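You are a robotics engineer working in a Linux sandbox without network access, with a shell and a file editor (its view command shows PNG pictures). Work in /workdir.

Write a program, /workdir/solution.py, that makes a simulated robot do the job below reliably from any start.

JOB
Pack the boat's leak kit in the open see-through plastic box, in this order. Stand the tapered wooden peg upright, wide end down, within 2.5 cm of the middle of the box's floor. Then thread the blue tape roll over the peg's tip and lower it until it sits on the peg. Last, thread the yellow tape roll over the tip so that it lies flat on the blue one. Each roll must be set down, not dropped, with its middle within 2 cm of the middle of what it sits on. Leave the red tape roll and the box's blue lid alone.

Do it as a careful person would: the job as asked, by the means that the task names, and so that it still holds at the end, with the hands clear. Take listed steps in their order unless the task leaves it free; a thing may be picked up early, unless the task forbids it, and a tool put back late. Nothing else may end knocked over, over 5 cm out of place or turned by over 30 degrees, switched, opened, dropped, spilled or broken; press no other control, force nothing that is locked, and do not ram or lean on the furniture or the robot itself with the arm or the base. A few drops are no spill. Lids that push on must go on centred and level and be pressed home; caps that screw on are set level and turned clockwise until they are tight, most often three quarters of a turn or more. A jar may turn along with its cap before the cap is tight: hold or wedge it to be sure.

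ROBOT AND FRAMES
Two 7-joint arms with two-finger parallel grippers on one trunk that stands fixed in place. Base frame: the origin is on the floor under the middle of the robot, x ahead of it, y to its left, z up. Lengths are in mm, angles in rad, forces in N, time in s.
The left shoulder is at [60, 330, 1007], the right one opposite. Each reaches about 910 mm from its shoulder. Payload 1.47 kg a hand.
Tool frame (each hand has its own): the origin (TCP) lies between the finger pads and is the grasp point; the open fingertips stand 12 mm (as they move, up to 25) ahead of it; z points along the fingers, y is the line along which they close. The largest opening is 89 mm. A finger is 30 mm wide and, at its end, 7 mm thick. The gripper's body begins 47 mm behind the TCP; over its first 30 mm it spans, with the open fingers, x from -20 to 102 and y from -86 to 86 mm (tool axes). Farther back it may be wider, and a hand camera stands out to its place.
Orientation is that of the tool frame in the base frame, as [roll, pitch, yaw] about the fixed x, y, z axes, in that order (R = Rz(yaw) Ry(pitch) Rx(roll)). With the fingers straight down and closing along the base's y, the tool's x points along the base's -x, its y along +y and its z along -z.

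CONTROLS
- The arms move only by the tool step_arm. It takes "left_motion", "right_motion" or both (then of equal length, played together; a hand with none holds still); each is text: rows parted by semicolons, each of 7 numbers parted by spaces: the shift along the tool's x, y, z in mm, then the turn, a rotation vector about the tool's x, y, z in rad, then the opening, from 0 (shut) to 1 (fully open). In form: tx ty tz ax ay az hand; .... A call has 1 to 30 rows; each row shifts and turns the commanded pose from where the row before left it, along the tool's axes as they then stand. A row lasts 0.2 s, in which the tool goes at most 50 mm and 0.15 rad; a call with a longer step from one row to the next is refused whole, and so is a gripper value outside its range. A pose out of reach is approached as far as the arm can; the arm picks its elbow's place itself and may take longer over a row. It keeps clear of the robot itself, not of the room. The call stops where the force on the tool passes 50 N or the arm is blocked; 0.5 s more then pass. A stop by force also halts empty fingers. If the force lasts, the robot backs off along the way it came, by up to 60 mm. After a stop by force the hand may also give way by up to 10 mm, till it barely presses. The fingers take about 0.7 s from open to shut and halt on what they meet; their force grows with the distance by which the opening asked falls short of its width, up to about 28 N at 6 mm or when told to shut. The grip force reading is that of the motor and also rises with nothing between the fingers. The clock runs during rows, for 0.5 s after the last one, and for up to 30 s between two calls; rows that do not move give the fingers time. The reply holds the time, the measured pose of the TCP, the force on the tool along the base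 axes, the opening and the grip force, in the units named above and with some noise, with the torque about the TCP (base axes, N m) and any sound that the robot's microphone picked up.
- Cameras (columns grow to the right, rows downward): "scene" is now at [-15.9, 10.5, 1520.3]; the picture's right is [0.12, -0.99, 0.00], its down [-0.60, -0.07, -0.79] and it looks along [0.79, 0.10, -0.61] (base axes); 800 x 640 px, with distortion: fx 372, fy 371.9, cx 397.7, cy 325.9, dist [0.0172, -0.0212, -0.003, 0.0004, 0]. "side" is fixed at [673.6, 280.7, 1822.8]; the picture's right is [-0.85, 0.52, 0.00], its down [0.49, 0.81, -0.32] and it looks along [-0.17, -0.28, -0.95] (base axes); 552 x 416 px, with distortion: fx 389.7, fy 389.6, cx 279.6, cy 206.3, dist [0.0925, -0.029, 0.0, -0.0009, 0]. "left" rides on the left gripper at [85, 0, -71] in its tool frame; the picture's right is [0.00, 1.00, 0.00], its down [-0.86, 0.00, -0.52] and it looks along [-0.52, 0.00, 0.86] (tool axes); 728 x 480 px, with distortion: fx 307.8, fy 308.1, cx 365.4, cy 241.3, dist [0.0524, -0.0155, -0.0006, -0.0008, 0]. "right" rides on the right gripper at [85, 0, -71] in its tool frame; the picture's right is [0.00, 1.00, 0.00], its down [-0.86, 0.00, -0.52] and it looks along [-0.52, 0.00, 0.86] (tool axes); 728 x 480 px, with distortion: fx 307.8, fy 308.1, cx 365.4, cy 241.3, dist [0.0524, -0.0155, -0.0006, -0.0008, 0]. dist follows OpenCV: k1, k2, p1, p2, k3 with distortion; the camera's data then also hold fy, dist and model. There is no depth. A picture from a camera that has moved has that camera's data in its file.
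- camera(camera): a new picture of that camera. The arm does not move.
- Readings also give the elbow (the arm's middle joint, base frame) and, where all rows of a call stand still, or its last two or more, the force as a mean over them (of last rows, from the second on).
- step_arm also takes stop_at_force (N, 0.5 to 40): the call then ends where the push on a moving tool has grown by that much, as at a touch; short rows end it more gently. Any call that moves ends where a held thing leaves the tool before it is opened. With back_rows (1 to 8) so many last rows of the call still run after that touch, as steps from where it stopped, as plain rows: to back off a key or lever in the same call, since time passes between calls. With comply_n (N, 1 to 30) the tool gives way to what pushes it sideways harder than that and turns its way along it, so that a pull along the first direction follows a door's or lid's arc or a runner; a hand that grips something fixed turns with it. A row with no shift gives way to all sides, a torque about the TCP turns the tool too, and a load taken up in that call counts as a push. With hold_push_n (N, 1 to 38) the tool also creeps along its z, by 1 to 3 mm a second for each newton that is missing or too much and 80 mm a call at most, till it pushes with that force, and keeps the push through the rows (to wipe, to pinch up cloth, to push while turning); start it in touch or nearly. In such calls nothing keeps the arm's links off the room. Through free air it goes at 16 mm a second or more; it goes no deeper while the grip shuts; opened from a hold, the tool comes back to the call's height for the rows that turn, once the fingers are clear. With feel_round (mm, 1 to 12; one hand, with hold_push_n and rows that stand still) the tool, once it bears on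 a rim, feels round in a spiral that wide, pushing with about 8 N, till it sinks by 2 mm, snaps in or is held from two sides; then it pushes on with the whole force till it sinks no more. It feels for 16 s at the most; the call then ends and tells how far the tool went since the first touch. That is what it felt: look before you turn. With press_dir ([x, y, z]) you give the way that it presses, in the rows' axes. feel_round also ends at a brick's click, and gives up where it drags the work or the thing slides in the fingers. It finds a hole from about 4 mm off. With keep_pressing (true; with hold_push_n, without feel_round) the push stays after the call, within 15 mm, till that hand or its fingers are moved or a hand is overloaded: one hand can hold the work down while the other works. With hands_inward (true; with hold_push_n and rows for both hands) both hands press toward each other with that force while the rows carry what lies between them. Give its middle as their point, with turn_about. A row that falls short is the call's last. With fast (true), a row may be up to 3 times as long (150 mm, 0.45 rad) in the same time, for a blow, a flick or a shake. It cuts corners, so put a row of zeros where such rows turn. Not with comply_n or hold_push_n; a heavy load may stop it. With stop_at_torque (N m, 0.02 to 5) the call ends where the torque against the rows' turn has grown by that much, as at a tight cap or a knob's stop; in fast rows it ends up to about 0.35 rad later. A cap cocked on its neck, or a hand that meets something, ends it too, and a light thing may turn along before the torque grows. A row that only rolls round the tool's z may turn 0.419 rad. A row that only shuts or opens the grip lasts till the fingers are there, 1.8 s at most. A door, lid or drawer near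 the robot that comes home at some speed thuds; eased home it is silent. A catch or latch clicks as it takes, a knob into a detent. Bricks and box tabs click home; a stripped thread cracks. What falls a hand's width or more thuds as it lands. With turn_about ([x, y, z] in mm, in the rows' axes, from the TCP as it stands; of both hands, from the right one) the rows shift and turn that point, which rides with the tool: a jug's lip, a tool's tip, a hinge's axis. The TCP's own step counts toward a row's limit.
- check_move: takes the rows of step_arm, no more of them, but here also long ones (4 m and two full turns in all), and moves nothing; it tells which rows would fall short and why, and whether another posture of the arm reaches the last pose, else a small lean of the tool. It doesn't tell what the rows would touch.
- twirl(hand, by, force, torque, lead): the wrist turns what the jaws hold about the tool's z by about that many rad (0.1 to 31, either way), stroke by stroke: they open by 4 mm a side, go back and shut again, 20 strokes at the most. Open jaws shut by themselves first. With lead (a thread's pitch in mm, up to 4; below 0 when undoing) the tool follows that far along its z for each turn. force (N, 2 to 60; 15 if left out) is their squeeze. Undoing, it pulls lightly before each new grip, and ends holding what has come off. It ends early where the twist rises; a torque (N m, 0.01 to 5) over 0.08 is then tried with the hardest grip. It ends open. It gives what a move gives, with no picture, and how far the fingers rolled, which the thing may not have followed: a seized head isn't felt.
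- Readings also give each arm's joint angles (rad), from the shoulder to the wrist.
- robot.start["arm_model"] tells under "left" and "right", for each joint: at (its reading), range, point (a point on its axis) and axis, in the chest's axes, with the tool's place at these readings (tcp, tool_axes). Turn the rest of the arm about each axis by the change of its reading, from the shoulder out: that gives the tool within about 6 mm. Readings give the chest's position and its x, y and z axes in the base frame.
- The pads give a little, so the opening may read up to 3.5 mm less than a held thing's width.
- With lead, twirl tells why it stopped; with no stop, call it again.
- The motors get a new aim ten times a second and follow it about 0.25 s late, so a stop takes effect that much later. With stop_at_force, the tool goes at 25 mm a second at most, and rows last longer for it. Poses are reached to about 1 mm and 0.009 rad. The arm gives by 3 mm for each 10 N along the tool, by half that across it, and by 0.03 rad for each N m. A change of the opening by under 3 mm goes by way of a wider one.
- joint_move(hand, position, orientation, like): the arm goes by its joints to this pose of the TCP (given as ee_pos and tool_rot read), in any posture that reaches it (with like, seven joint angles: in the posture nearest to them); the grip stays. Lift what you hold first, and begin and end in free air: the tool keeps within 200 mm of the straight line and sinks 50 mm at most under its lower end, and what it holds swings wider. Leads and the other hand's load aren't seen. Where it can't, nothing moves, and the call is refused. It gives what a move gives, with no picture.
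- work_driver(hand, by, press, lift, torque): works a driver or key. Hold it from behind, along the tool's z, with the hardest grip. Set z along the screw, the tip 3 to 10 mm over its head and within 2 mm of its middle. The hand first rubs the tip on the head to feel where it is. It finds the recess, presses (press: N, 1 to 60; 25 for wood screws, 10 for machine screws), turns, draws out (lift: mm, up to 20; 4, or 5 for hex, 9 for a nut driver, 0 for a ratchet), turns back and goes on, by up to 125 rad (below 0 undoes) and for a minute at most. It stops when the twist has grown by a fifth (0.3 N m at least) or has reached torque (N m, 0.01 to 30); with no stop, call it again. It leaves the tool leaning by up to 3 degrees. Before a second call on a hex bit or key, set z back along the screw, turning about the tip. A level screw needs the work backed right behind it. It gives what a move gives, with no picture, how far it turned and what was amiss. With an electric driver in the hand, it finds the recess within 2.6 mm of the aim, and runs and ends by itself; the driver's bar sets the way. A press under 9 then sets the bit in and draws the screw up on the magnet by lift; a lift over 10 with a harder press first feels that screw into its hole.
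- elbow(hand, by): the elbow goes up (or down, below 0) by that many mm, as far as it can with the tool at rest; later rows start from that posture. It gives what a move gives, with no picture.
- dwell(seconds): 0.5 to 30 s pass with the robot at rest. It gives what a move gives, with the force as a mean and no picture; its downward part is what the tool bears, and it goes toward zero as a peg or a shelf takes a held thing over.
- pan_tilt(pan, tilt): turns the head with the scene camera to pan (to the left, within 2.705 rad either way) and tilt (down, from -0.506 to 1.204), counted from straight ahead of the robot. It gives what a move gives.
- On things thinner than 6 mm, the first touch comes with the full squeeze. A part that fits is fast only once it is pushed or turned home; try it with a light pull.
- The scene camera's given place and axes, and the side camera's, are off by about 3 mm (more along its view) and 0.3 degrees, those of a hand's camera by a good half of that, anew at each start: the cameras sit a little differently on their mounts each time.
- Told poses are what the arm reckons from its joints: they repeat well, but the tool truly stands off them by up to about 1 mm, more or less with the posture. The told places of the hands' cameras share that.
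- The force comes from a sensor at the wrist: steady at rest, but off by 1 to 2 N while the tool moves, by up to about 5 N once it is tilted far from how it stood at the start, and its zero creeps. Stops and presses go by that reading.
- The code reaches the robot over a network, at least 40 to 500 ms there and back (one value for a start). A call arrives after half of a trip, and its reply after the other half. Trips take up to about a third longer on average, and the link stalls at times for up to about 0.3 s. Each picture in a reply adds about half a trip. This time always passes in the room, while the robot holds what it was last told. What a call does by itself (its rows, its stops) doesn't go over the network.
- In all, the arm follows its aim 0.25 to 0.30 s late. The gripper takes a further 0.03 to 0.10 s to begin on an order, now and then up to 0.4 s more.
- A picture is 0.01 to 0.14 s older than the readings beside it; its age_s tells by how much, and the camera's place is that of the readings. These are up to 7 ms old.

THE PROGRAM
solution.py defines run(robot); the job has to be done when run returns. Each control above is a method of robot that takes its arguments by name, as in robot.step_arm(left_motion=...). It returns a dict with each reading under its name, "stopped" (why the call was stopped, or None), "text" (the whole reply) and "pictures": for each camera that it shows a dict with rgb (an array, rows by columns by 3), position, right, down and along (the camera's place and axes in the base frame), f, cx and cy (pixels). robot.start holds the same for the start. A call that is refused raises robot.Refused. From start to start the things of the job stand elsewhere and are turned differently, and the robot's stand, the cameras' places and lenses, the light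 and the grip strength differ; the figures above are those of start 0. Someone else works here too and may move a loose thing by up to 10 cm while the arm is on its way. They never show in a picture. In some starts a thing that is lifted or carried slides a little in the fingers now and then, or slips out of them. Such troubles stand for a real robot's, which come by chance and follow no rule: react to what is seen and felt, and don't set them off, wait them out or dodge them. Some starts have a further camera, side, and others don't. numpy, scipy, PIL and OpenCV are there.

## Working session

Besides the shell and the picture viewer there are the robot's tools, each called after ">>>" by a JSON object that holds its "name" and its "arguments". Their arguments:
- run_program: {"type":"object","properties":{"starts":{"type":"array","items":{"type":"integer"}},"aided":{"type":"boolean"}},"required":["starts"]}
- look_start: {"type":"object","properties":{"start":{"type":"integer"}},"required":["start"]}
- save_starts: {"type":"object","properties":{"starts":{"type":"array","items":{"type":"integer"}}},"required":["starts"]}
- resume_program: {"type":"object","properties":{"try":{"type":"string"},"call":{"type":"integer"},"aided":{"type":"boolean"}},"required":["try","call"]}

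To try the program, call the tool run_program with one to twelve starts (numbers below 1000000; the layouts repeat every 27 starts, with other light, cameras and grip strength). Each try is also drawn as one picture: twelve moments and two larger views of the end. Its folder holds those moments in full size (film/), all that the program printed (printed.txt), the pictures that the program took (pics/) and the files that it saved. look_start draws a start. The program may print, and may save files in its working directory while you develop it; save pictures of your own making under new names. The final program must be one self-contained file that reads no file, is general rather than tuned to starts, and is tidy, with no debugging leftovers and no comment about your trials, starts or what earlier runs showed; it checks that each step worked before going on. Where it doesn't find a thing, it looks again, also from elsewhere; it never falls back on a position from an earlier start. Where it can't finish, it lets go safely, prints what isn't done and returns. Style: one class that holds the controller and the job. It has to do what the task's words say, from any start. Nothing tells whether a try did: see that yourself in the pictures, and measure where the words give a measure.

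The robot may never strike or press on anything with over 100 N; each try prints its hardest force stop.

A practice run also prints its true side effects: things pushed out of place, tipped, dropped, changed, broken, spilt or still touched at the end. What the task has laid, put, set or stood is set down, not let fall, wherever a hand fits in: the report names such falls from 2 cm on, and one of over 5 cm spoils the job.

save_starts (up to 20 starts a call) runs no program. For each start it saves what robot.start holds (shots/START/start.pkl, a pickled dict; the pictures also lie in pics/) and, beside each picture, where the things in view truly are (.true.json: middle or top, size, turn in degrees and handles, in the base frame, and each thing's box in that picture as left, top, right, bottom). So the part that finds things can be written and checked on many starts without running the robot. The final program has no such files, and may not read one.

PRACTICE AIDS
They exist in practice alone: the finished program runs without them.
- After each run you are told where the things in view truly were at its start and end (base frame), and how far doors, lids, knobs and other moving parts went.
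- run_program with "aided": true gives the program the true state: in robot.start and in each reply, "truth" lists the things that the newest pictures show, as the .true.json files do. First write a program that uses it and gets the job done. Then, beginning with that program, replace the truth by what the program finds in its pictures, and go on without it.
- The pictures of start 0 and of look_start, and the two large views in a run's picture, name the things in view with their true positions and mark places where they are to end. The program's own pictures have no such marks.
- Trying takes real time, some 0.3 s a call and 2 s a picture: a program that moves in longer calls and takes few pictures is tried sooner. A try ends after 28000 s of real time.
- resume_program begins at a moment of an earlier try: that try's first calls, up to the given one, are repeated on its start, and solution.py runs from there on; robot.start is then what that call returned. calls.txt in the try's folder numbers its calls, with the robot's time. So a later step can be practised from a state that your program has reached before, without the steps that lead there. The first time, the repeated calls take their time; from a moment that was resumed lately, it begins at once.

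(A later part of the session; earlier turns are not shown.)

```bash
        self.notice(self.look("scene"), ["box"])
        for _ in range(4):
            place, rise = self.goal(name)
            pose = self.placing(hand, place, rise)
            aside = -level(pose[3]) * np.clip(62 - 110 * (BEST_TILT - pose[4]), 0, 75) if self.packed else np.zeros(3)
            self.travel(hand, shifted(pose, aside + UP * (rise + 5)))
            view = self.look(hand)
            self.see_load(hand, view)
            if "box" not in self.notice(view, ["box"]):
                raise RuntimeError("the box is no longer where it was")
            if self.packed and not self.see_stack(view):
                raise RuntimeError(f"the {self.packed[-1]} is no longer where it was")
            if np.linalg.norm(self.goal(name)[0].centre - place.centre) < 20:
                break
        place, rise = self.goal(name)
        pose = self.placing(hand, place, rise)
        self.travel(hand, shifted(pose, UP * rise))
        for _ in range(4):
            view = self.look(hand)
            self.see_load(hand, view)
            box = fit(view, self.things["box"], trust=0.002)
            if box.match < 0.2 or np.linalg.norm(box.centre - self.things["box"].centre) > 8:
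                raise RuntimeError("the box has moved")
            pose = self.aimed(hand, place, pose)
            if abs(pose - self.pose(hand)) @ (1, 1, 0, 0, 20, 20) < 3:
                break
            self.move(hand, [shifted(pose, UP * rise)], 10.0)
        return pose, rise

    def put_in_box(self, hand, name):
        pose, rise = self.line_up(hand, name)
        self.feel(hand, shifted(pose, UP * (rise - 6)), 3.0)
        high = self.lower(hand, pose)
        if high > (25 if name == "peg" else 14):
            self.move(hand, [shifted(self.pose(hand), UP * (rise - high))], 10.0)
            raise RuntimeError(f"the {name} caught {high:.0f} mm above its place")
        self.let_go(hand, rise - high)
        self.inspect(name, self.look(hand))

    def inspect(self, name, view):
        """Count a thing as packed if this view shows it in its place."""
        self.notice(view, ["box"])
        place = self.goal(name)[0]
        found = fit(view, place) if name == "peg" else fit(view, place, rise=True, tip=True, trust=0.003)
        offset = found.centre - place.centre
        if found.match < 0.6 or np.hypot(*offset[:2]) > 15 or abs(offset[2]) > 10 or found.axis[2] < 0.97:
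            del self.things[name]
            raise RuntimeError(f"the {name} is not seen in its place")
        self.things[name] = found
        self.packed.append(name)

    def take_step(self):
        name = ORDER[len(self.packed)]
        if name not in self.things or "box" not in self.things:
            self.survey(["box", name])
        plan = self.reach_for(name)
        self.pick(plan.hand, name, plan.grasp)
        if plan.stopover:
            self.put_aside(plan.hand, plan.stopover)
            self.park(plan.hand)
        else:
            self.put_in_box(plan.hand, name)

    def empty_hands(self):
        """Put down on the counter whatever a hand still holds."""
        for hand in HANDS:
            for place in self.stopovers(self.load[hand].name, [None]) if self.load[hand] else []:
                if self.holds(hand, place, LIFT, HOVER, self.load[hand])[0][0] < NO_WAY:
                    self.put_aside(hand, place)
                    self.park(hand)
                    break

    def run(self):
        try:
            self.find_kitchen()
            self.read_arms()
            self.choose_parks()
            self.survey(["box", *ORDER])
            for _ in range(16):
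                try:
                    self.empty_hands()
                    self.take_step()
                except RuntimeError as trouble:
                    print("Trying again:", trouble)
                if len(self.packed) == len(ORDER):
                    break
            self.empty_hands()
            for hand in HANDS:
                self.park(hand)
        except (RuntimeError, LookupError) as trouble:
            print("Stopping:", trouble)
        for name in ORDER[len(self.packed):]:
            print("Not done:", STEPS[name])


def run(robot):
    Packer(robot).run()
E
cat > t_percep.py <<'E'
import pickle,time,sys,numpy as np,main as M
from truthk import *
np.set_printoptions(precision=1,suppress=True)
for s in map(int,sys.argv[1:]) if len(sys.argv)>1 else range(40):
    d=pickle.load(open(f'shots/{s}/start.pkl','rb'));p=M.Packer(M.Record(start=d));t=time.time()
    ok=p.match_kitchen([d['pictures'][c] for c in('scene','left','right')]);R,o=frame(s);t=time.time()-t
    k=np.array([130,320,0]);err=(p.origin+p.axes@k-o)@R-k
    p.read_arms();l=layout(s);out=''
    for c in('scene','side'):
        v=p.read_picture(c,d['pictures'][c]);p.things={};p.notice(v)
        out+=' | '+' '.join(f"{n[:3]} {np.linalg.norm(p.things[n].centre[:2]-l[n][:2]):.0f}/{p.things[n].match:.2f}{'!' if n in M.ROUND and p.things[n].axis[2]<.9 else ''}" if n in p.things else n[:3]+' -' for n in('box','lid','peg','blue','yellow','red'))
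    print(s,ok,err[:2],f'{np.degrees(np.arcsin((R.T@p.axes)[1,0])):.2f} {t:.0f}s'+out)
E
OMP_NUM_THREADS=1 python3 t_percep.py $(seq 0 2 39) > /tmp/a.txt & OMP_NUM_THREADS=1 python3 t_percep.py $(seq 1 2 39) > /tmp/b.txt; wait; sort -n /tmp/a.txt /tmp/b.txt
```

```text
0 True [-0.9 -4.6] -0.17 2s | box - lid 7/0.73 peg 3/0.81 blu 3/0.37 yel - red 4/0.90 | box 7/0.85 lid - peg 6/0.90 blu 6/0.82 yel 6/0.77 red 6/0.81
1 True [ 0.5 -2.2] -0.06 2s | box 30/0.38 lid 7/0.69 peg 6/0.89 blu 3/0.86 yel 12/0.57 red 5/0.92 | box 6/0.97 lid 3/0.95 peg 5/0.77 blu 4/0.80 yel 5/0.82 red 4/0.79
2 True [0.9 1.4] 0.17 2s | box 5/0.73 lid 2/0.86 peg 4/0.88 blu 4/0.83 yel 6/0.81 red 3/0.89 | box 3/0.88 lid 4/0.66 peg 6/0.51 blu 4/0.72 yel 3/0.89 red 3/0.87
3 True [2. 2.] 0.00 2s | box 4/0.92 lid - peg 1/0.83 blu 4/0.76 yel 4/0.80 red 1/0.88 | box 2/0.93 lid 3/0.27 peg 2/0.84 blu 1/0.77 yel 1/0.87 red 0/0.85
4 True [1. 1.] 0.00 2s | box 17/0.24 lid - peg 6/0.82 blu 10/0.80 yel 19/0.78 red - | box 2/0.65 lid 2/0.91 peg 5/0.54 blu 4/0.65 yel 3/0.84 red 3/0.86
5 True [1.9 3.6] 0.17 2s | box 1/0.74 lid 41/0.28 peg 1/0.87 blu 0/0.90 yel 2/0.77 red 3/0.50 | box 3/0.95 lid 10/0.56 peg 4/0.87 blu 2/0.82 yel 2/0.86 red 2/0.84
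6 True [2.5 2.5] 0.00 2s | box 6/0.67 lid 5/0.64 peg 5/0.89 blu 2/0.82 yel 6/0.80 red 3/0.86 | box 4/0.85 lid - peg 4/0.88 blu 2/0.84 yel 1/0.83 red 2/0.82
7 True [1.5 6.2] 0.06 2s | box 2/0.58 lid 3/0.96 peg 2/0.88 blu 2/0.87 yel 4/0.83 red 2/0.87 | box 5/0.87 lid 3/0.97 peg 5/0.76 blu - yel 2/0.84 red 2/0.85
8 True [0.1 1. ] 0.26 2s | box - lid 9/0.53 peg 7/0.89 blu 8/0.76 yel 8/0.71 red 7/0.88 | box 5/0.68 lid 6/0.95 peg 6/0.85 blu 6/0.82 yel 5/0.89 red 5/0.81
9 True [ 2.5 -1.5] 0.00 2s | box - lid - peg 5/0.89 blu 4/0.86 yel 7/0.78 red 6/0.27 | box 5/0.91 lid 6/0.60 peg 6/0.55 blu 7/0.76 yel 6/0.87 red 7/0.88
10 True [-0.   0.8] -0.06 2s | box 9/0.63 lid 8/0.75 peg 8/0.90 blu 8/0.56 yel 10/0.79 red 5/0.86 | box 5/0.69 lid 7/0.95 peg - blu 5/0.86 yel 6/0.84 red 5/0.84
11 True [0.5 3.2] 0.06 2s | box 1/0.79 lid 0/0.54 peg 1/0.93 blu 1/0.91 yel - red 1/0.89 | box 3/0.91 lid 6/0.97 peg - blu 4/0.80 yel 4/0.85 red 5/0.87
12 True [1.  2.6] 0.06 2s | box 5/0.75 lid 3/0.54 peg 2/0.89 blu 3/0.21 yel 4/0.68 red 2/0.84 | box 4/0.91 lid 7/0.94 peg 6/0.42 blu 7/0.86 yel 6/0.87 red 6/0.85
13 True [-0.8 -2.1] -0.17 2s | box 1/0.66 lid - peg 2/0.87 blu 2/0.72 yel 1/0.82 red - | box 3/0.90 lid 6/0.88 peg 3/0.88 blu 1/0.57 yel 4/0.38 red 2/0.89
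14 True [ 1.5 -2. ] 0.00 2s | box 2/0.24 lid 3/0.59 peg 8/0.91 blu - yel 8/0.73 red - | box 4/0.98 lid 3/0.94 peg 8/0.39 blu 5/0.72 yel 4/0.82 red 4/0.83
15 True [-1.1  1.7] 0.06 2s | box 5/0.89 lid - peg 5/0.83 blu 4/0.81 yel 6/0.81 red 6/0.89 | box 4/0.97 lid 4/0.95 peg 7/0.80 blu 4/0.80 yel 6/0.79 red 4/0.82
16 True [-1.4  0.1] -0.11 2s | box 6/0.30 lid 11/0.32 peg 7/0.92 blu 8/0.58 yel 8/0.70 red 11/0.83 | box 5/0.84 lid - peg 3/0.78 blu 4/0.85 yel 4/0.88 red 3/0.86
17 True [0.4 2.8] -0.17 2s | box 24/0.61 lid 3/0.88 peg 5/0.81 blu 4/0.88 yel - red 2/0.87 | box 6/0.91 lid 10/0.94 peg - blu 6/0.80 yel 6/0.80 red 7/0.79
18 True [-1.3 -0.6] -0.17 2s | box 3/0.96 lid 5/0.92 peg 29/0.37 blu 4/0.69 yel 2/0.45 red 2/0.81 | box 2/0.96 lid 3/0.95 peg 6/0.71 blu 3/0.85 yel 5/0.84 red 3/0.84
19 True [0.6 1. ] -0.11 2s | box 6/0.79 lid 3/0.35 peg 7/0.87 blu 4/0.91 yel - red 5/0.37 | box 3/0.98 lid 8/0.37 peg 3/0.86 blu 3/0.87 yel 3/0.85 red 3/0.83
20 True [-2.1  0.9] -0.23 2s | box 1/0.37 lid - peg 24/0.96! blu 4/0.75 yel 3/0.79 red 7/0.47 | box 11/0.66 lid - peg 6/0.78 blu 6/0.31 yel 7/0.86 red 6/0.84
21 True [0.4 2.5] -0.09 2s | box - lid 8/0.97 peg 12/1.05 blu - yel 12/0.78 red 10/0.87 | box 2/0.84 lid 1/0.39 peg 1/0.78 blu 1/0.86 yel 1/0.77 red 1/0.85
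22 True [ 2.5 -2.2] 0.11 2s | box 5/0.89 lid 10/0.97 peg 9/0.79 blu 8/0.91 yel - red 7/0.88 | box 3/0.98 lid 1/0.97 peg - blu 2/0.86 yel 2/0.84 red 2/0.81
23 True [-0.5  0.6] -0.11 2s | box - lid - peg 8/0.80 blu 8/0.47 yel 4/0.73 red 7/0.86 | box 1/0.93 lid 1/0.91 peg 1/0.87 blu 3/0.88 yel 3/0.82 red 3/0.85
24 True [-2.6  3.6] -0.17 2s | box 3/0.94 lid 4/0.80 peg 5/0.88 blu 2/0.40 yel - red 5/0.86 | box 7/0.96 lid 4/0.96 peg 5/0.87 blu 8/0.88 yel 8/0.82 red 5/0.82
25 True [-1.1 -3.4] -0.17 2s | box 2/0.80 lid - peg 7/0.72 blu 2/0.90 yel 1/0.87 red 2/0.80 | box 6/0.80 lid 3/0.91 peg 2/0.77 blu 4/0.64 yel 5/0.84 red 4/0.82
26 True [-0.6 -1.5] -0.11 2s | box 6/0.73 lid 11/0.63 peg 8/0.90 blu 5/0.90 yel - red 9/0.84 | box 4/0.87 lid 3/0.93 peg 2/0.77 blu 3/0.54 yel 3/0.82 red 3/0.77
27 True [ 0.1 -2.3] -0.23 2s | box 1/0.83 lid 6/0.50 peg 5/0.84 blu - yel 5/0.21 red 1/0.90 | box 3/0.84 lid 5/0.89 peg 5/0.52 blu 2/0.63 yel 3/0.84 red 2/0.82
28 True [-2.  0.] -0.11 2s | box 5/0.37 lid 30/0.26 peg 3/0.87 blu 8/0.49 yel 9/0.73 red - | box 6/0.82 lid 3/0.87 peg - blu 4/0.88 yel 4/0.90 red 3/0.85
29 True [ 1.  -1.6] -0.06 2s | box 6/0.53 lid 4/0.91 peg 8/0.99 blu 4/0.90 yel 6/0.83 red 5/0.90 | box 4/0.93 lid 12/0.65 peg 1/0.75 blu 1/0.81 yel 2/0.79 red 2/0.83
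30 True [-3.  -1.5] 0.00 2s | box 10/0.39 lid - peg 11/0.88 blu - yel 9/0.85 red 4/0.27 | box 3/0.97 lid 1/0.93 peg 3/0.85 blu 1/0.82 yel 2/0.85 red 1/0.82
31 True [ 2.1 -3.2] -0.06 2s | box 8/0.68 lid 13/0.70 peg 6/0.82 blu 9/0.90 yel 14/0.87 red 9/0.84 | box 7/0.98 lid 5/0.97 peg 8/0.66 blu 6/0.80 yel 7/0.80 red 7/0.82
32 True [ 0.  -0.7] -0.06 2s | box 3/0.63 lid 42/0.30 peg 47/0.57! blu 1/0.76 yel 1/0.89 red - | box 3/0.85 lid 3/0.25 peg 1/0.74 blu 3/0.79 yel 4/0.84 red 3/0.72
33 True [0.6 4.9] -0.23 2s | box 4/0.85 lid - peg 4/0.85 blu 3/0.92 yel 5/0.81 red - | box 5/0.94 lid 6/0.96 peg - blu 5/0.85 yel 3/0.82 red 3/0.83
34 True [-1.9  0.1] 0.17 2s | box 1/0.39 lid 9/0.44 peg 3/0.87 blu 2/0.83 yel 5/0.23 red 6/0.47 | box 4/0.87 lid - peg 3/0.77 blu 5/0.79 yel 6/0.81 red 5/0.85
35 True [-1.6 -2.5] -0.03 2s | box 2/0.52 lid - peg 4/0.93 blu 2/0.84 yel 1/0.88 red - | box 6/0.98 lid - peg 6/0.41 blu 6/0.89 yel 5/0.88 red 5/0.80
36 True [0.  0.3] -0.06 2s | box 1/0.31 lid - peg 5/0.84 blu 1/0.90 yel 7/0.87 red 8/0.89 | box 4/0.98 lid 8/0.93 peg 4/0.74 blu 5/0.84 yel 4/0.85 red 5/0.82
37 True [0.5 0.2] 0.06 2s | box 3/0.74 lid 2/0.60 peg 6/0.83 blu - yel - red 3/0.44 | box 5/0.62 lid 3/0.71 peg 4/0.74 blu 3/0.91 yel 3/0.85 red 2/0.85
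38 True [ 2.5 -1.7] -0.06 2s | box - lid 3/0.61 peg 1/0.83 blu 1/0.81 yel 21/0.23 red 1/0.85 | box 7/0.97 lid 7/0.98 peg 6/0.39 blu 6/0.85 yel 8/0.83 red 6/0.84
39 True [-1.5  0. ] 0.00 2s | box 4/0.65 lid 5/0.90 peg 23/0.29! blu 11/0.27 yel - red 6/0.77 | box 4/0.88 lid 3/0.89 peg 4/0.88 blu 4/0.91 yel 6/0.84 red 4/0.87
```

```bash
cd /workdir && ls && wc -l main.py && cat main.py | sed -n 1,420p
```

```text
caledge.py
cam.py
e1.py
e2.py
exp_base.py
kin.py
main.py
mont.py
pics
runs
shots
solution.py
start0
t_percep.py
tab.py
truthk.py
viz
1024 main.py
"""Pack the leak kit: stand the peg in the box, then thread the blue and the yellow roll over it.

All geometry is in the counter frame, which is found in the first pictures: its origin is the
counter top's front right corner, x runs toward the wall, y to the left, z up (mm).
A pose is [x, y, z, heading, tilt, roll]: with all angles zero the fingers point down and the hand
camera is on the +x side; tilt swings the fingers forward, which brings that camera above them.
"""
from types import SimpleNamespace as Record

import cv2
import numpy as np
from scipy.ndimage import map_coordinates
from scipy.optimize import minimize
from scipy.spatial.transform import Rotation

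HANDS = ("left", "right")
ORDER = ("peg", "blue", "yellow")
STEPS = {"peg": "stand the peg in the middle of the box",
         "blue": "seat the blue roll on the peg",
         "yellow": "lay the yellow roll on the blue one"}
UP = np.array([0.0, 0.0, 1.0])

# The shape of the kitchen unit, as blocks (lower and upper corner).
COUNTER_HEIGHT = 910.0
COUNTER = np.array([(-2, 0, -910), (620, 2600, 0)], np.float32)
FIXTURES = np.array([
    [(-24, 380, -500), (20, 1800, -58)],      # drawer handles
    [(18, -600, -910), (650, -1, 580)],       # tall cabinet
    [(-24, -440, -500), (20, -165, 138)],     # its handles
    [(175, 149, 0), (530, 429, 470)],         # air fryer
    [(167, 173, 150), (176, 193, 280)],       # its keys
    [(153, 171, 63), (176, 195, 87)],         # its dial
    [(115, 312, 50), (137, 334, 154)],        # its lower handle
    [(115, 312, 131), (176, 334, 154)],
    [(115, 312, 234), (176, 334, 338)],       # its upper handle
    [(290, 700, 0), (600, 2600, 260)],        # bread bin and what stands beside it
    [(280, 685, 0), (600, 1130, 7)],          # its mat
    [(590, 0, 0), (900, 2600, 1200)],         # back wall
    [(-2000, -900, -910), (650, -620, 1200)],  # side wall
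], np.float32)
# Its edges between light and dark: two ends and the direction of the light side.
EDGES = np.array([
    [(19, 228, -780), (19, 228, -110), (0, 1, 0)],
    [(33, 873, -760), (33, 873, -110), (0, -1, 0)],
    [(20, -3.5, -780), (20, -3.5, -110), (0, -1, 0)],
    [(21, -4, 30), (21, -4, 140), (0, -1, 0)],
    [(17, -595, -780), (17, -595, -250), (0, 1, 0)],
    [(17, 1195, -780), (17, 1195, -110), (0, 1, 0)],
    [(14.5, 260, -828), (14.5, 790, -828), (0, 0, 1)],
    [(14.5, -570, -828), (14.5, -30, -828), (0, 0, 1)],
    [(-1.7, 250, -31), (-1.7, 520, -31), (0, 0, -1)],
    [(-1.7, 550, -31), (-1.7, 820, -31), (0, 0, -1)],
    [(178, 427, 250), (178, 427, 370), (0, 1, 0)],
])

# Round things: half height, radii at the foot and the top, hole, where along the axis the pads
# take them, the width there, and the opening with which the fingers pass them.
PEG = Record(half=37.5, foot=19.3, top=9.3, hole=0.0, grip=16.0, width=30.0, opening=52.0)
ROLL = Record(half=9.0, foot=27.0, top=27.0, hole=15.5, grip=0.0, width=53.0, opening=70.0)
ROUND = {"peg": PEG, "blue": ROLL, "yellow": ROLL, "red": ROLL}
# Oblong things: half height, half length and half width at the foot and at the top.
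OBLONG = {"box": Record(half=34.5, foot=(87.0, 59.0), top=(94.5, 65.0)),
          "lid": Record(half=5.0, foot=(98.0, 67.0), top=(98.0, 67.0))}
BOX_FLOOR = 4.0
SEAT = 2 * PEG.half * (PEG.foot - ROLL.hole) / (PEG.foot - PEG.top)
TAPER = np.arctan2(PEG.foot - PEG.top, 2 * PEG.half)

TILTS = np.radians(np.arange(-45.0, 81.0, 5.0))   # of the hand against the held thing's axis
BEST_TILT = np.radians(45.0)                      # the camera then looks down that axis
HOVER = 70.0                                      # back along the fingers before a grasp
LIFT = 20.0
LEAST_GAP = 3.0
WANTED_GAP = 25.0
TOUCH = 3.5                                       # N
NO_WAY = 1000.0                                   # cost of what can't be done


# ---------------------------------------------------------------- geometry

def unit(v):
    return v / np.linalg.norm(v, axis=-1, keepdims=True)


def wrap(angle):
    return (angle + np.pi) % (2 * np.pi) - np.pi


def level(angle):
    return np.array([np.cos(angle), np.sin(angle), 0.0])


def grid(*axes):
    return np.stack(np.meshgrid(*axes, indexing="ij"), -1).reshape(-1, len(axes)).astype(float)


def turn(angles):
    """Tool axes for [heading, tilt, roll]."""
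    angles = np.asarray(angles, float)
    euler = angles.reshape(-1, 3)[:, ::-1] * (1, -1, 1) + (np.pi, 0, 0)
    return Rotation.from_euler("xyz", euler).as_matrix().reshape(angles.shape[:-1] + (3, 3))


def lean(axis):
    """The shortest turn that takes the vertical to this axis."""
    hinge = np.array([-axis[1], axis[0], 0.0])
    size = np.linalg.norm(hinge)
    return Rotation.from_rotvec(hinge * np.arctan2(size, axis[2]) / max(size, 1e-9)).as_matrix()


def shifted(pose, by):
    by = np.asarray(by, float)
    return pose + np.concatenate([by, np.zeros_like(by)], -1)


def thing_at(name, centre, axis=UP):
    """The axis is that of a round thing, or the long direction of an oblong one."""
    return Record(name=name, centre=np.array(centre, float), axis=np.array(axis, float))


def fingertip(opening):
    """How far the fingertips stand ahead of the TCP; they ride on links 55 mm long."""
    return np.sqrt(55.0 ** 2 - (opening / 2 - 9) ** 2) - 30.0


def hand_balls(opening):
    """Balls [x, y, z, radius] in the tool frame: those of the fingers, and of the rest of the hand."""
    half, tip = opening / 2, fingertip(opening)
    fingers = [(x, side * (half + 4 + back / 8), tip - back, 5)
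               for side in (-1, 1) for x in (-11, 0, 11) for back in (4, 12, 21, 30)]
    swing = np.arcsin((half - 9) / 55) + 0.35
    knuckle = (35 + 48 * np.sin(swing), 48 * np.cos(swing) - 91)
    rest = [(92, 0, -82, 21), (70, 0, -101, 9), (52, 0, -111, 10), (0, -45, -165, 14),
            (-43, 0, -92, 20), (-43, 0, -113, 20), (0, 0, -70, 26)]
    rest += [(0, 0, z, 43) for z in (-160, -190, -220, -252)]
    for side in (-1, 1):
        rest += [(x, side * (half + out), tip - back, 11) for x in (-8, 8) for out, back in ((11, 44), (25, 60))]
        rest += [(0, side * knuckle[0], knuckle[1], 11), (0, side * (knuckle[0] - 15), knuckle[1] - 13, 12),
                 (0, side * 28, -70, 28), (0, side * 20, -100, 35), (0, side * 13, -130, 39)]
    return np.array(fingers), np.array(rest)


def thing_balls(thing):
    shape = ROUND[thing.name]
    angles = np.arange(10) * np.pi / 5
    if shape.hole:
        balls = [(*level(a) * (shape.foot - 8), shape.half + 1) for a in angles]
    else:
        balls = [(*level(a) * (shape.foot - 6) + UP * (6 - shape.half), 7) for a in angles]
        balls += [(0, 0, h, 15 - h * TAPER) for h in (-18, 0, 16, 29)]
    balls = np.array(balls)
    return np.c_[thing.centre + balls[:, :3] @ lean(thing.axis).T, balls[:, 3]]


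def outside(*gaps):
    """Signed distance to a solid, from the signed distances to its bounds along right-angled axes."""
    return np.sqrt(sum(np.maximum(g, 0) ** 2 for g in gaps)) + np.minimum(np.maximum.reduce(gaps), 0)


def block_distance(points, block):
    middle, half = block.mean(0), (block[1] - block[0]) / 2
    return outside(*(abs(points[..., k] - middle[k]) - half[k] for k in range(3)))


def plan_distance(points, thing):
    """Signed distance to an oblong thing's outline, seen from above."""
    length, width = OBLONG[thing.name].top
    x, y = points[..., 0] - thing.centre[0], points[..., 1] - thing.centre[1]
    along, across = x * thing.axis[0] + y * thing.axis[1], y * thing.axis[0] - x * thing.axis[1]
    return outside(abs(along) - length + 32, abs(across) - width + 32) - 32


def thing_distance(points, thing):
    if thing.name in OBLONG:
        flat = plan_distance(points, thing)
        flat = abs(flat + 3) - 3 if thing.name == "box" else flat
        return outside(flat, points[..., 2] - 2 * OBLONG[thing.name].half)
    shape = ROUND[thing.name]
    offset = points - thing.centre
    height = offset @ thing.axis
    radius = np.sqrt(np.maximum(np.einsum("...k,...k", offset, offset) - height ** 2, 0))
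    return outside(radius - np.interp(height, (-shape.half, shape.half), (shape.foot, shape.top)),
                   abs(height) - shape.half)


def tightness(gap):
    return (np.maximum(WANTED_GAP - gap, 0) / 10) ** 2


# ---------------------------------------------------------------- the arms

def forward(arm, joints):
    """TCP, tool axes, joint points and joint axes for rows of joint angles."""
    axes, shift = np.tile(np.eye(3), (len(joints), 1, 1)), np.zeros((len(joints), 3))
    points, hinges = [], []
    for point, hinge, skew, angle in zip(arm.points, arm.hinges, arm.skews, (joints - arm.at).T):
        points.append(axes @ point + shift)
        hinges.append(axes @ hinge)
        angle = angle[:, None, None]
        axes = axes @ (np.eye(3) + np.sin(angle) * skew + (1 - np.cos(angle)) * (skew @ skew))
        shift = points[-1] - axes @ point
    return axes @ arm.tcp + shift, axes @ arm.axes, np.stack(points, 1), np.stack(hinges, 1)


def follow(arm, joints, paths):
    """Play paths of poses with the least joint motion, as the arm does.

    Gives balls round the links, and a cost for awkward or unreachable postures, for each pose.
    """
    def miss(place, aim):
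        spin = aim @ axes.transpose(0, 2, 1)
        spin = (spin - spin.transpose(0, 2, 1))[:, (2, 0, 1), (1, 2, 0)] / 2
        return np.c_[place - tcp, 300 * spin]

    joints = np.tile(joints, (len(paths), 1))
    tcp, axes, points, hinges = forward(arm, joints)
    chains, costs = [], []
    for places, aims in zip(paths[..., :3].swapaxes(0, 1), turn(paths[..., 3:]).swapaxes(0, 1)):
        rates = np.concatenate([np.cross(hinges, tcp[:, None] - points), 300 * hinges], -1)
        damped = rates.transpose(0, 2, 1) @ rates + 30 * np.eye(6)
        step = (rates @ np.linalg.solve(damped, miss(places, aims)[..., None]))[..., 0]
        step /= np.maximum(1, abs(step).max(1, keepdims=True) / 0.4)
        joints = np.clip(joints + step, *arm.limits.T)
        tcp, axes, points, hinges = forward(arm, joints)
        short = np.linalg.norm(miss(places, aims), axis=1)
        slack = np.minimum(joints - arm.limits[:, 0], arm.limits[:, 1] - joints)
        sunk = np.maximum(points[:, 0, 2] + 60 - points[:, 3, 2], 0)
        costs.append(np.where(short > 6, NO_WAY + short, 0) + (sunk / 120) ** 2
                     + ((np.maximum(0.3 - slack, 0) / 0.15) ** 2).sum(1))
        chains.append(np.stack([points[:, 0], points[:, 3], points[:, 4] - 300 * arm.sense * hinges[:, 4],
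                                points[:, 4], tcp - 215 * axes[..., 2]], 1))
    shoulder, elbow, forearm, wrist, neck = np.stack(chains, 1).transpose(2, 0, 1, 3)
    balls = [((shoulder + elbow) / 2, 100), (elbow, 100), ((wrist + neck) / 2, 50)]
    balls += [(wrist + (forearm - wrist) * k, 56 + 12 * k) for k in (0, 0.15, 0.3, 0.5, 0.7, 0.9)]
    return np.stack([np.insert(at, 3, radius, -1) for at, radius in balls], -2), np.stack(costs, 1)


def carried(balls, poses):
    """Balls of the tool frame, at each of the poses."""
    at = poses[..., None, :3] + balls[:, :3] @ turn(poses[..., 3:]).swapaxes(-1, -2)
    return np.concatenate([at, np.broadcast_to(balls[:, 3:], at.shape[:-1] + (1,))], -1)


def spread(corners, count):
    """That many poses along each leg of paths given by their corners."""
    share = np.arange(1, count + 1)[:, None] / count
    legs = corners[:, :-1, None] + np.diff(corners, axis=1)[:, :, None] * share
    return legs.reshape(len(corners), -1, 6)


# ---------------------------------------------------------------- pictures

def project(view, points):
    local = (points - view.position) @ view.axes
    depth = np.maximum(local[..., 2], 1.0)
    x, y = local[..., 0] / depth, local[..., 1] / depth
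    k1, k2, p1, p2, k3 = view.dist
    r2 = np.minimum(x * x + y * y, 2.5)
    gain, cross = 1 + r2 * (k1 + r2 * (k2 + r2 * k3)), np.clip(2 * (p1 * y + p2 * x), -0.1, 0.1)
    return np.stack([x * (gain + cross) + p2 * r2, y * (gain + cross) + p1 * r2], -1) * view.focal + view.middle


def sight_lines(view, pixels):
    flat = (np.asarray(pixels, float).reshape(-1, 1, 2) - view.middle) / view.focal
    flat = cv2.undistortPoints(flat, np.eye(3), view.dist)[:, 0]
    return np.insert(flat, 2, 1, 1) @ view.axes.T


def on_plane(view, pixels, height):
    rays = sight_lines(view, pixels)
    return view.position + rays * (height - view.position[2]) / np.minimum(rays[:, 2:], -1e-3)


def sample(image, pixels):
    return map_coordinates(image, (pixels[..., 1], pixels[..., 0]), order=1, mode="nearest")


def colour_votes(rgb):
    """For each thing, how much each pixel has its colour, from -1 to 1."""
    logs = np.log(cv2.GaussianBlur(rgb.astype(np.float32), (0, 0), 0.9) + 8)
    red, green, blue = np.moveaxis(logs, -1, 0)
    warm, gold = red - green, green - blue
    votes = {
        "blue": [(blue - red - 0.5) / 0.1, (blue - 3.5) / 0.2],
        "yellow": [(gold - 2 * warm - 0.33) / 0.1, (gold - 0.6) / 0.1, (green - 3.9) / 0.2],
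        "red": [(warm - gold - 0.45) / 0.1, (red - 3.6) / 0.2],
        "peg": [(gold - 0.5 * warm - 0.19) / 0.04, (0.33 - gold + 2 * warm) / 0.1, (warm - 0.07) / 0.04,
                (green - 3.7) / 0.2],
        "lid": [(blue - red - 0.15) / 0.05, (0.6 - blue + red) / 0.1, (blue - 3.9) / 0.2],
        "box": [(0.19 - abs(red - blue)) / 0.05, (0.14 - abs(warm)) / 0.04, (blue - 4.45) / 0.15],
    }
    return {name: np.clip(np.minimum.reduce(tests), -1, 1) for name, tests in votes.items()}


def rims(thing):
    """Points round a thing's foot and top, then round both ends of its hole if it has one."""
    angles = np.arange(40) * np.pi / 20
    circle = np.c_[np.cos(angles), np.sin(angles)]
    if thing.name in OBLONG:
        shape = OBLONG[thing.name]
        circle = np.sign(circle) * abs(circle) ** 0.35
        axes = np.array([thing.axis, (-thing.axis[1], thing.axis[0], 0), UP])
        sizes = (shape.foot, shape.top)
    else:
        shape = ROUND[thing.name]
        axes = lean(thing.axis).T
        sizes = (shape.foot, shape.top) + ((shape.hole, shape.hole) if shape.hole else ())
    return np.array([thing.centre + (circle * size) @ axes[:2] + axes[2] * shape.half * end
                     for size, end in zip(sizes, (-1, 1, -1, 1))])


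def enclosed(sums, polygon):
    """The sum of the votes in a polygon, from their running sums along the rows, and its area."""
    polygon = polygon.reshape(-1, 2)
    sides = np.roll(polygon, -1, 0) - polygon
    along = polygon[:, None] + sides[:, None] * ((np.arange(8) + 0.5) / 8)[:, None]
    area = cv2.contourArea(polygon, True)
    return np.array([sample(sums, along - (0.5, 0)).mean(1) @ sides[:, 1], area]) * np.sign(area)


def overlap(view, thing):
    """The votes within a thing's silhouette, and the silhouette's area."""
    rings = np.clip(project(view, rims(thing)), -3000, 3000).astype(np.float32)
    sums = view.sums[thing.name]
    total = enclosed(sums, cv2.convexHull(rings[:2].reshape(-1, 2)))
    if len(rings) > 2:
        area, hole = cv2.intersectConvexConvex(rings[2], rings[3])
        if area > 1:
            total -= enclosed(sums, hole)
    return total


def fit(view, guess, rise=False, spin=False, tip=False, trust=0.0):
    """Slide a thing till its silhouette covers its colour; it may also rise, spin or tip.

    trust holds it toward the guess. The result's match is 1 for a whole, exact silhouette.
    """
    free = np.array([True, True, rise, tip, tip, spin])
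    steps = np.array([5, 5, 5, 0.15, 0.15, 0.15])
    area = max(overlap(view, guess)[1], 1.0)

    def moved(x):
        change = np.zeros(6)
        change[free] = x * steps[free]
        return thing_at(guess.name, guess.centre + change[:3], Rotation.from_rotvec(change[3:]).apply(guess.axis))

    def cost(x):
        return trust * np.sqrt(x * x + 0.01).sum() - overlap(view, moved(x))[0] / area

    best = np.zeros(free.sum())
    for size in (1.5, 0.5):
        simplex = best + np.r_[[np.zeros(len(best))], size * np.eye(len(best))]
        best = minimize(cost, best, method="Nelder-Mead",
                        options={"initial_simplex": simplex, "xatol": 0.03, "fatol": 1e-3, "maxfev": 300}).x
    found = moved(best)
    votes, found.area = overlap(view, found)
    found.match = votes / max(found.area, 1.0)
    return found


class Packer:
    """Finds the kitchen and the kit, plans clear ways for the arms and packs the box.

    A step that goes wrong raises RuntimeError; the job then looks again and takes it anew.
    """

    def __init__(self, robot):
        self.robot = robot
        self.state = robot.start
        self.random = np.random.default_rng(0)
        self.origin, self.axes = np.zeros(3), np.eye(3)
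        self.arms = {}
        self.parks = {}
        self.opening = {hand: 89.0 for hand in HANDS}
        self.load = {hand: None for hand in HANDS}
        self.things = {}
        self.packed = []

    # ------------------------------------------------------------ readings

    def joints(self, hand):
        return np.array(self.state[hand + "_joint angles"])

    def as_pose(self, hand, place, axes):
        """The heading is wound as the wrist winds it: within half a turn of the arm's direction."""
        reach = place - self.arms[hand].points[0]
        ahead = np.arctan2(reach[..., 1], reach[..., 0])
        angles = (ahead + wrap(np.arctan2(axes[..., 1, 0], axes[..., 0, 0]) - ahead),
                  np.arcsin(np.clip(axes[..., 2, 0], -1, 1)), np.arctan2(-axes[..., 2, 1], -axes[..., 2, 2]))
        return np.concatenate([place, np.stack(angles, -1)], -1)

    def pose(self, hand):
        axes = Rotation.from_euler("xyz", self.state[hand + "_tool_rot"]).as_matrix()
        return self.as_pose(hand, (self.state[hand + "_ee_pos"] - self.origin) @ self.axes, self.axes.T @ axes)

    def held(self, hand):
        """Where the thing in this hand is now."""
        pose, load = self.pose(hand), self.load[hand]
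        axes = turn(pose[3:])
        return thing_at(load.name, pose[:3] + axes @ load.centre, axes @ load.axis)

    def hold(self, hand, thing):
        pose = self.pose(hand)
        axes = turn(pose[3:])
        self.load[hand] = thing_at(thing.name, (thing.centre - pose[:3]) @ axes, thing.axis @ axes)

    def own_balls(self, hand):
        pose = self.pose(hand)
        links = follow(self.arms[hand], self.joints(hand), pose[None, None])[0][0, 0]
        return np.r_[carried(np.concatenate(hand_balls(self.state[hand + "_opening"])), pose), links]

    def read_arms(self):
        chest = np.array(self.robot.start["chest position"])
        axes = np.array(self.robot.start["chest axes"]) @ self.axes
        shift = (chest - self.origin) @ self.axes
        for hand in HANDS:
            model = {key: np.array(value) for key, value in self.robot.start["arm_model"][hand].items()}
            points, hinges = model["point"] @ axes + shift, unit(model["axis"] @ axes)
            limits = model["range"] + (0.08, -0.08)
            limits[3] = 0.55, 2.95    # the elbow neither straight nor folded on the shoulder
            limits[5, 0] = -1.2       # the hand clear of the forearm
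```

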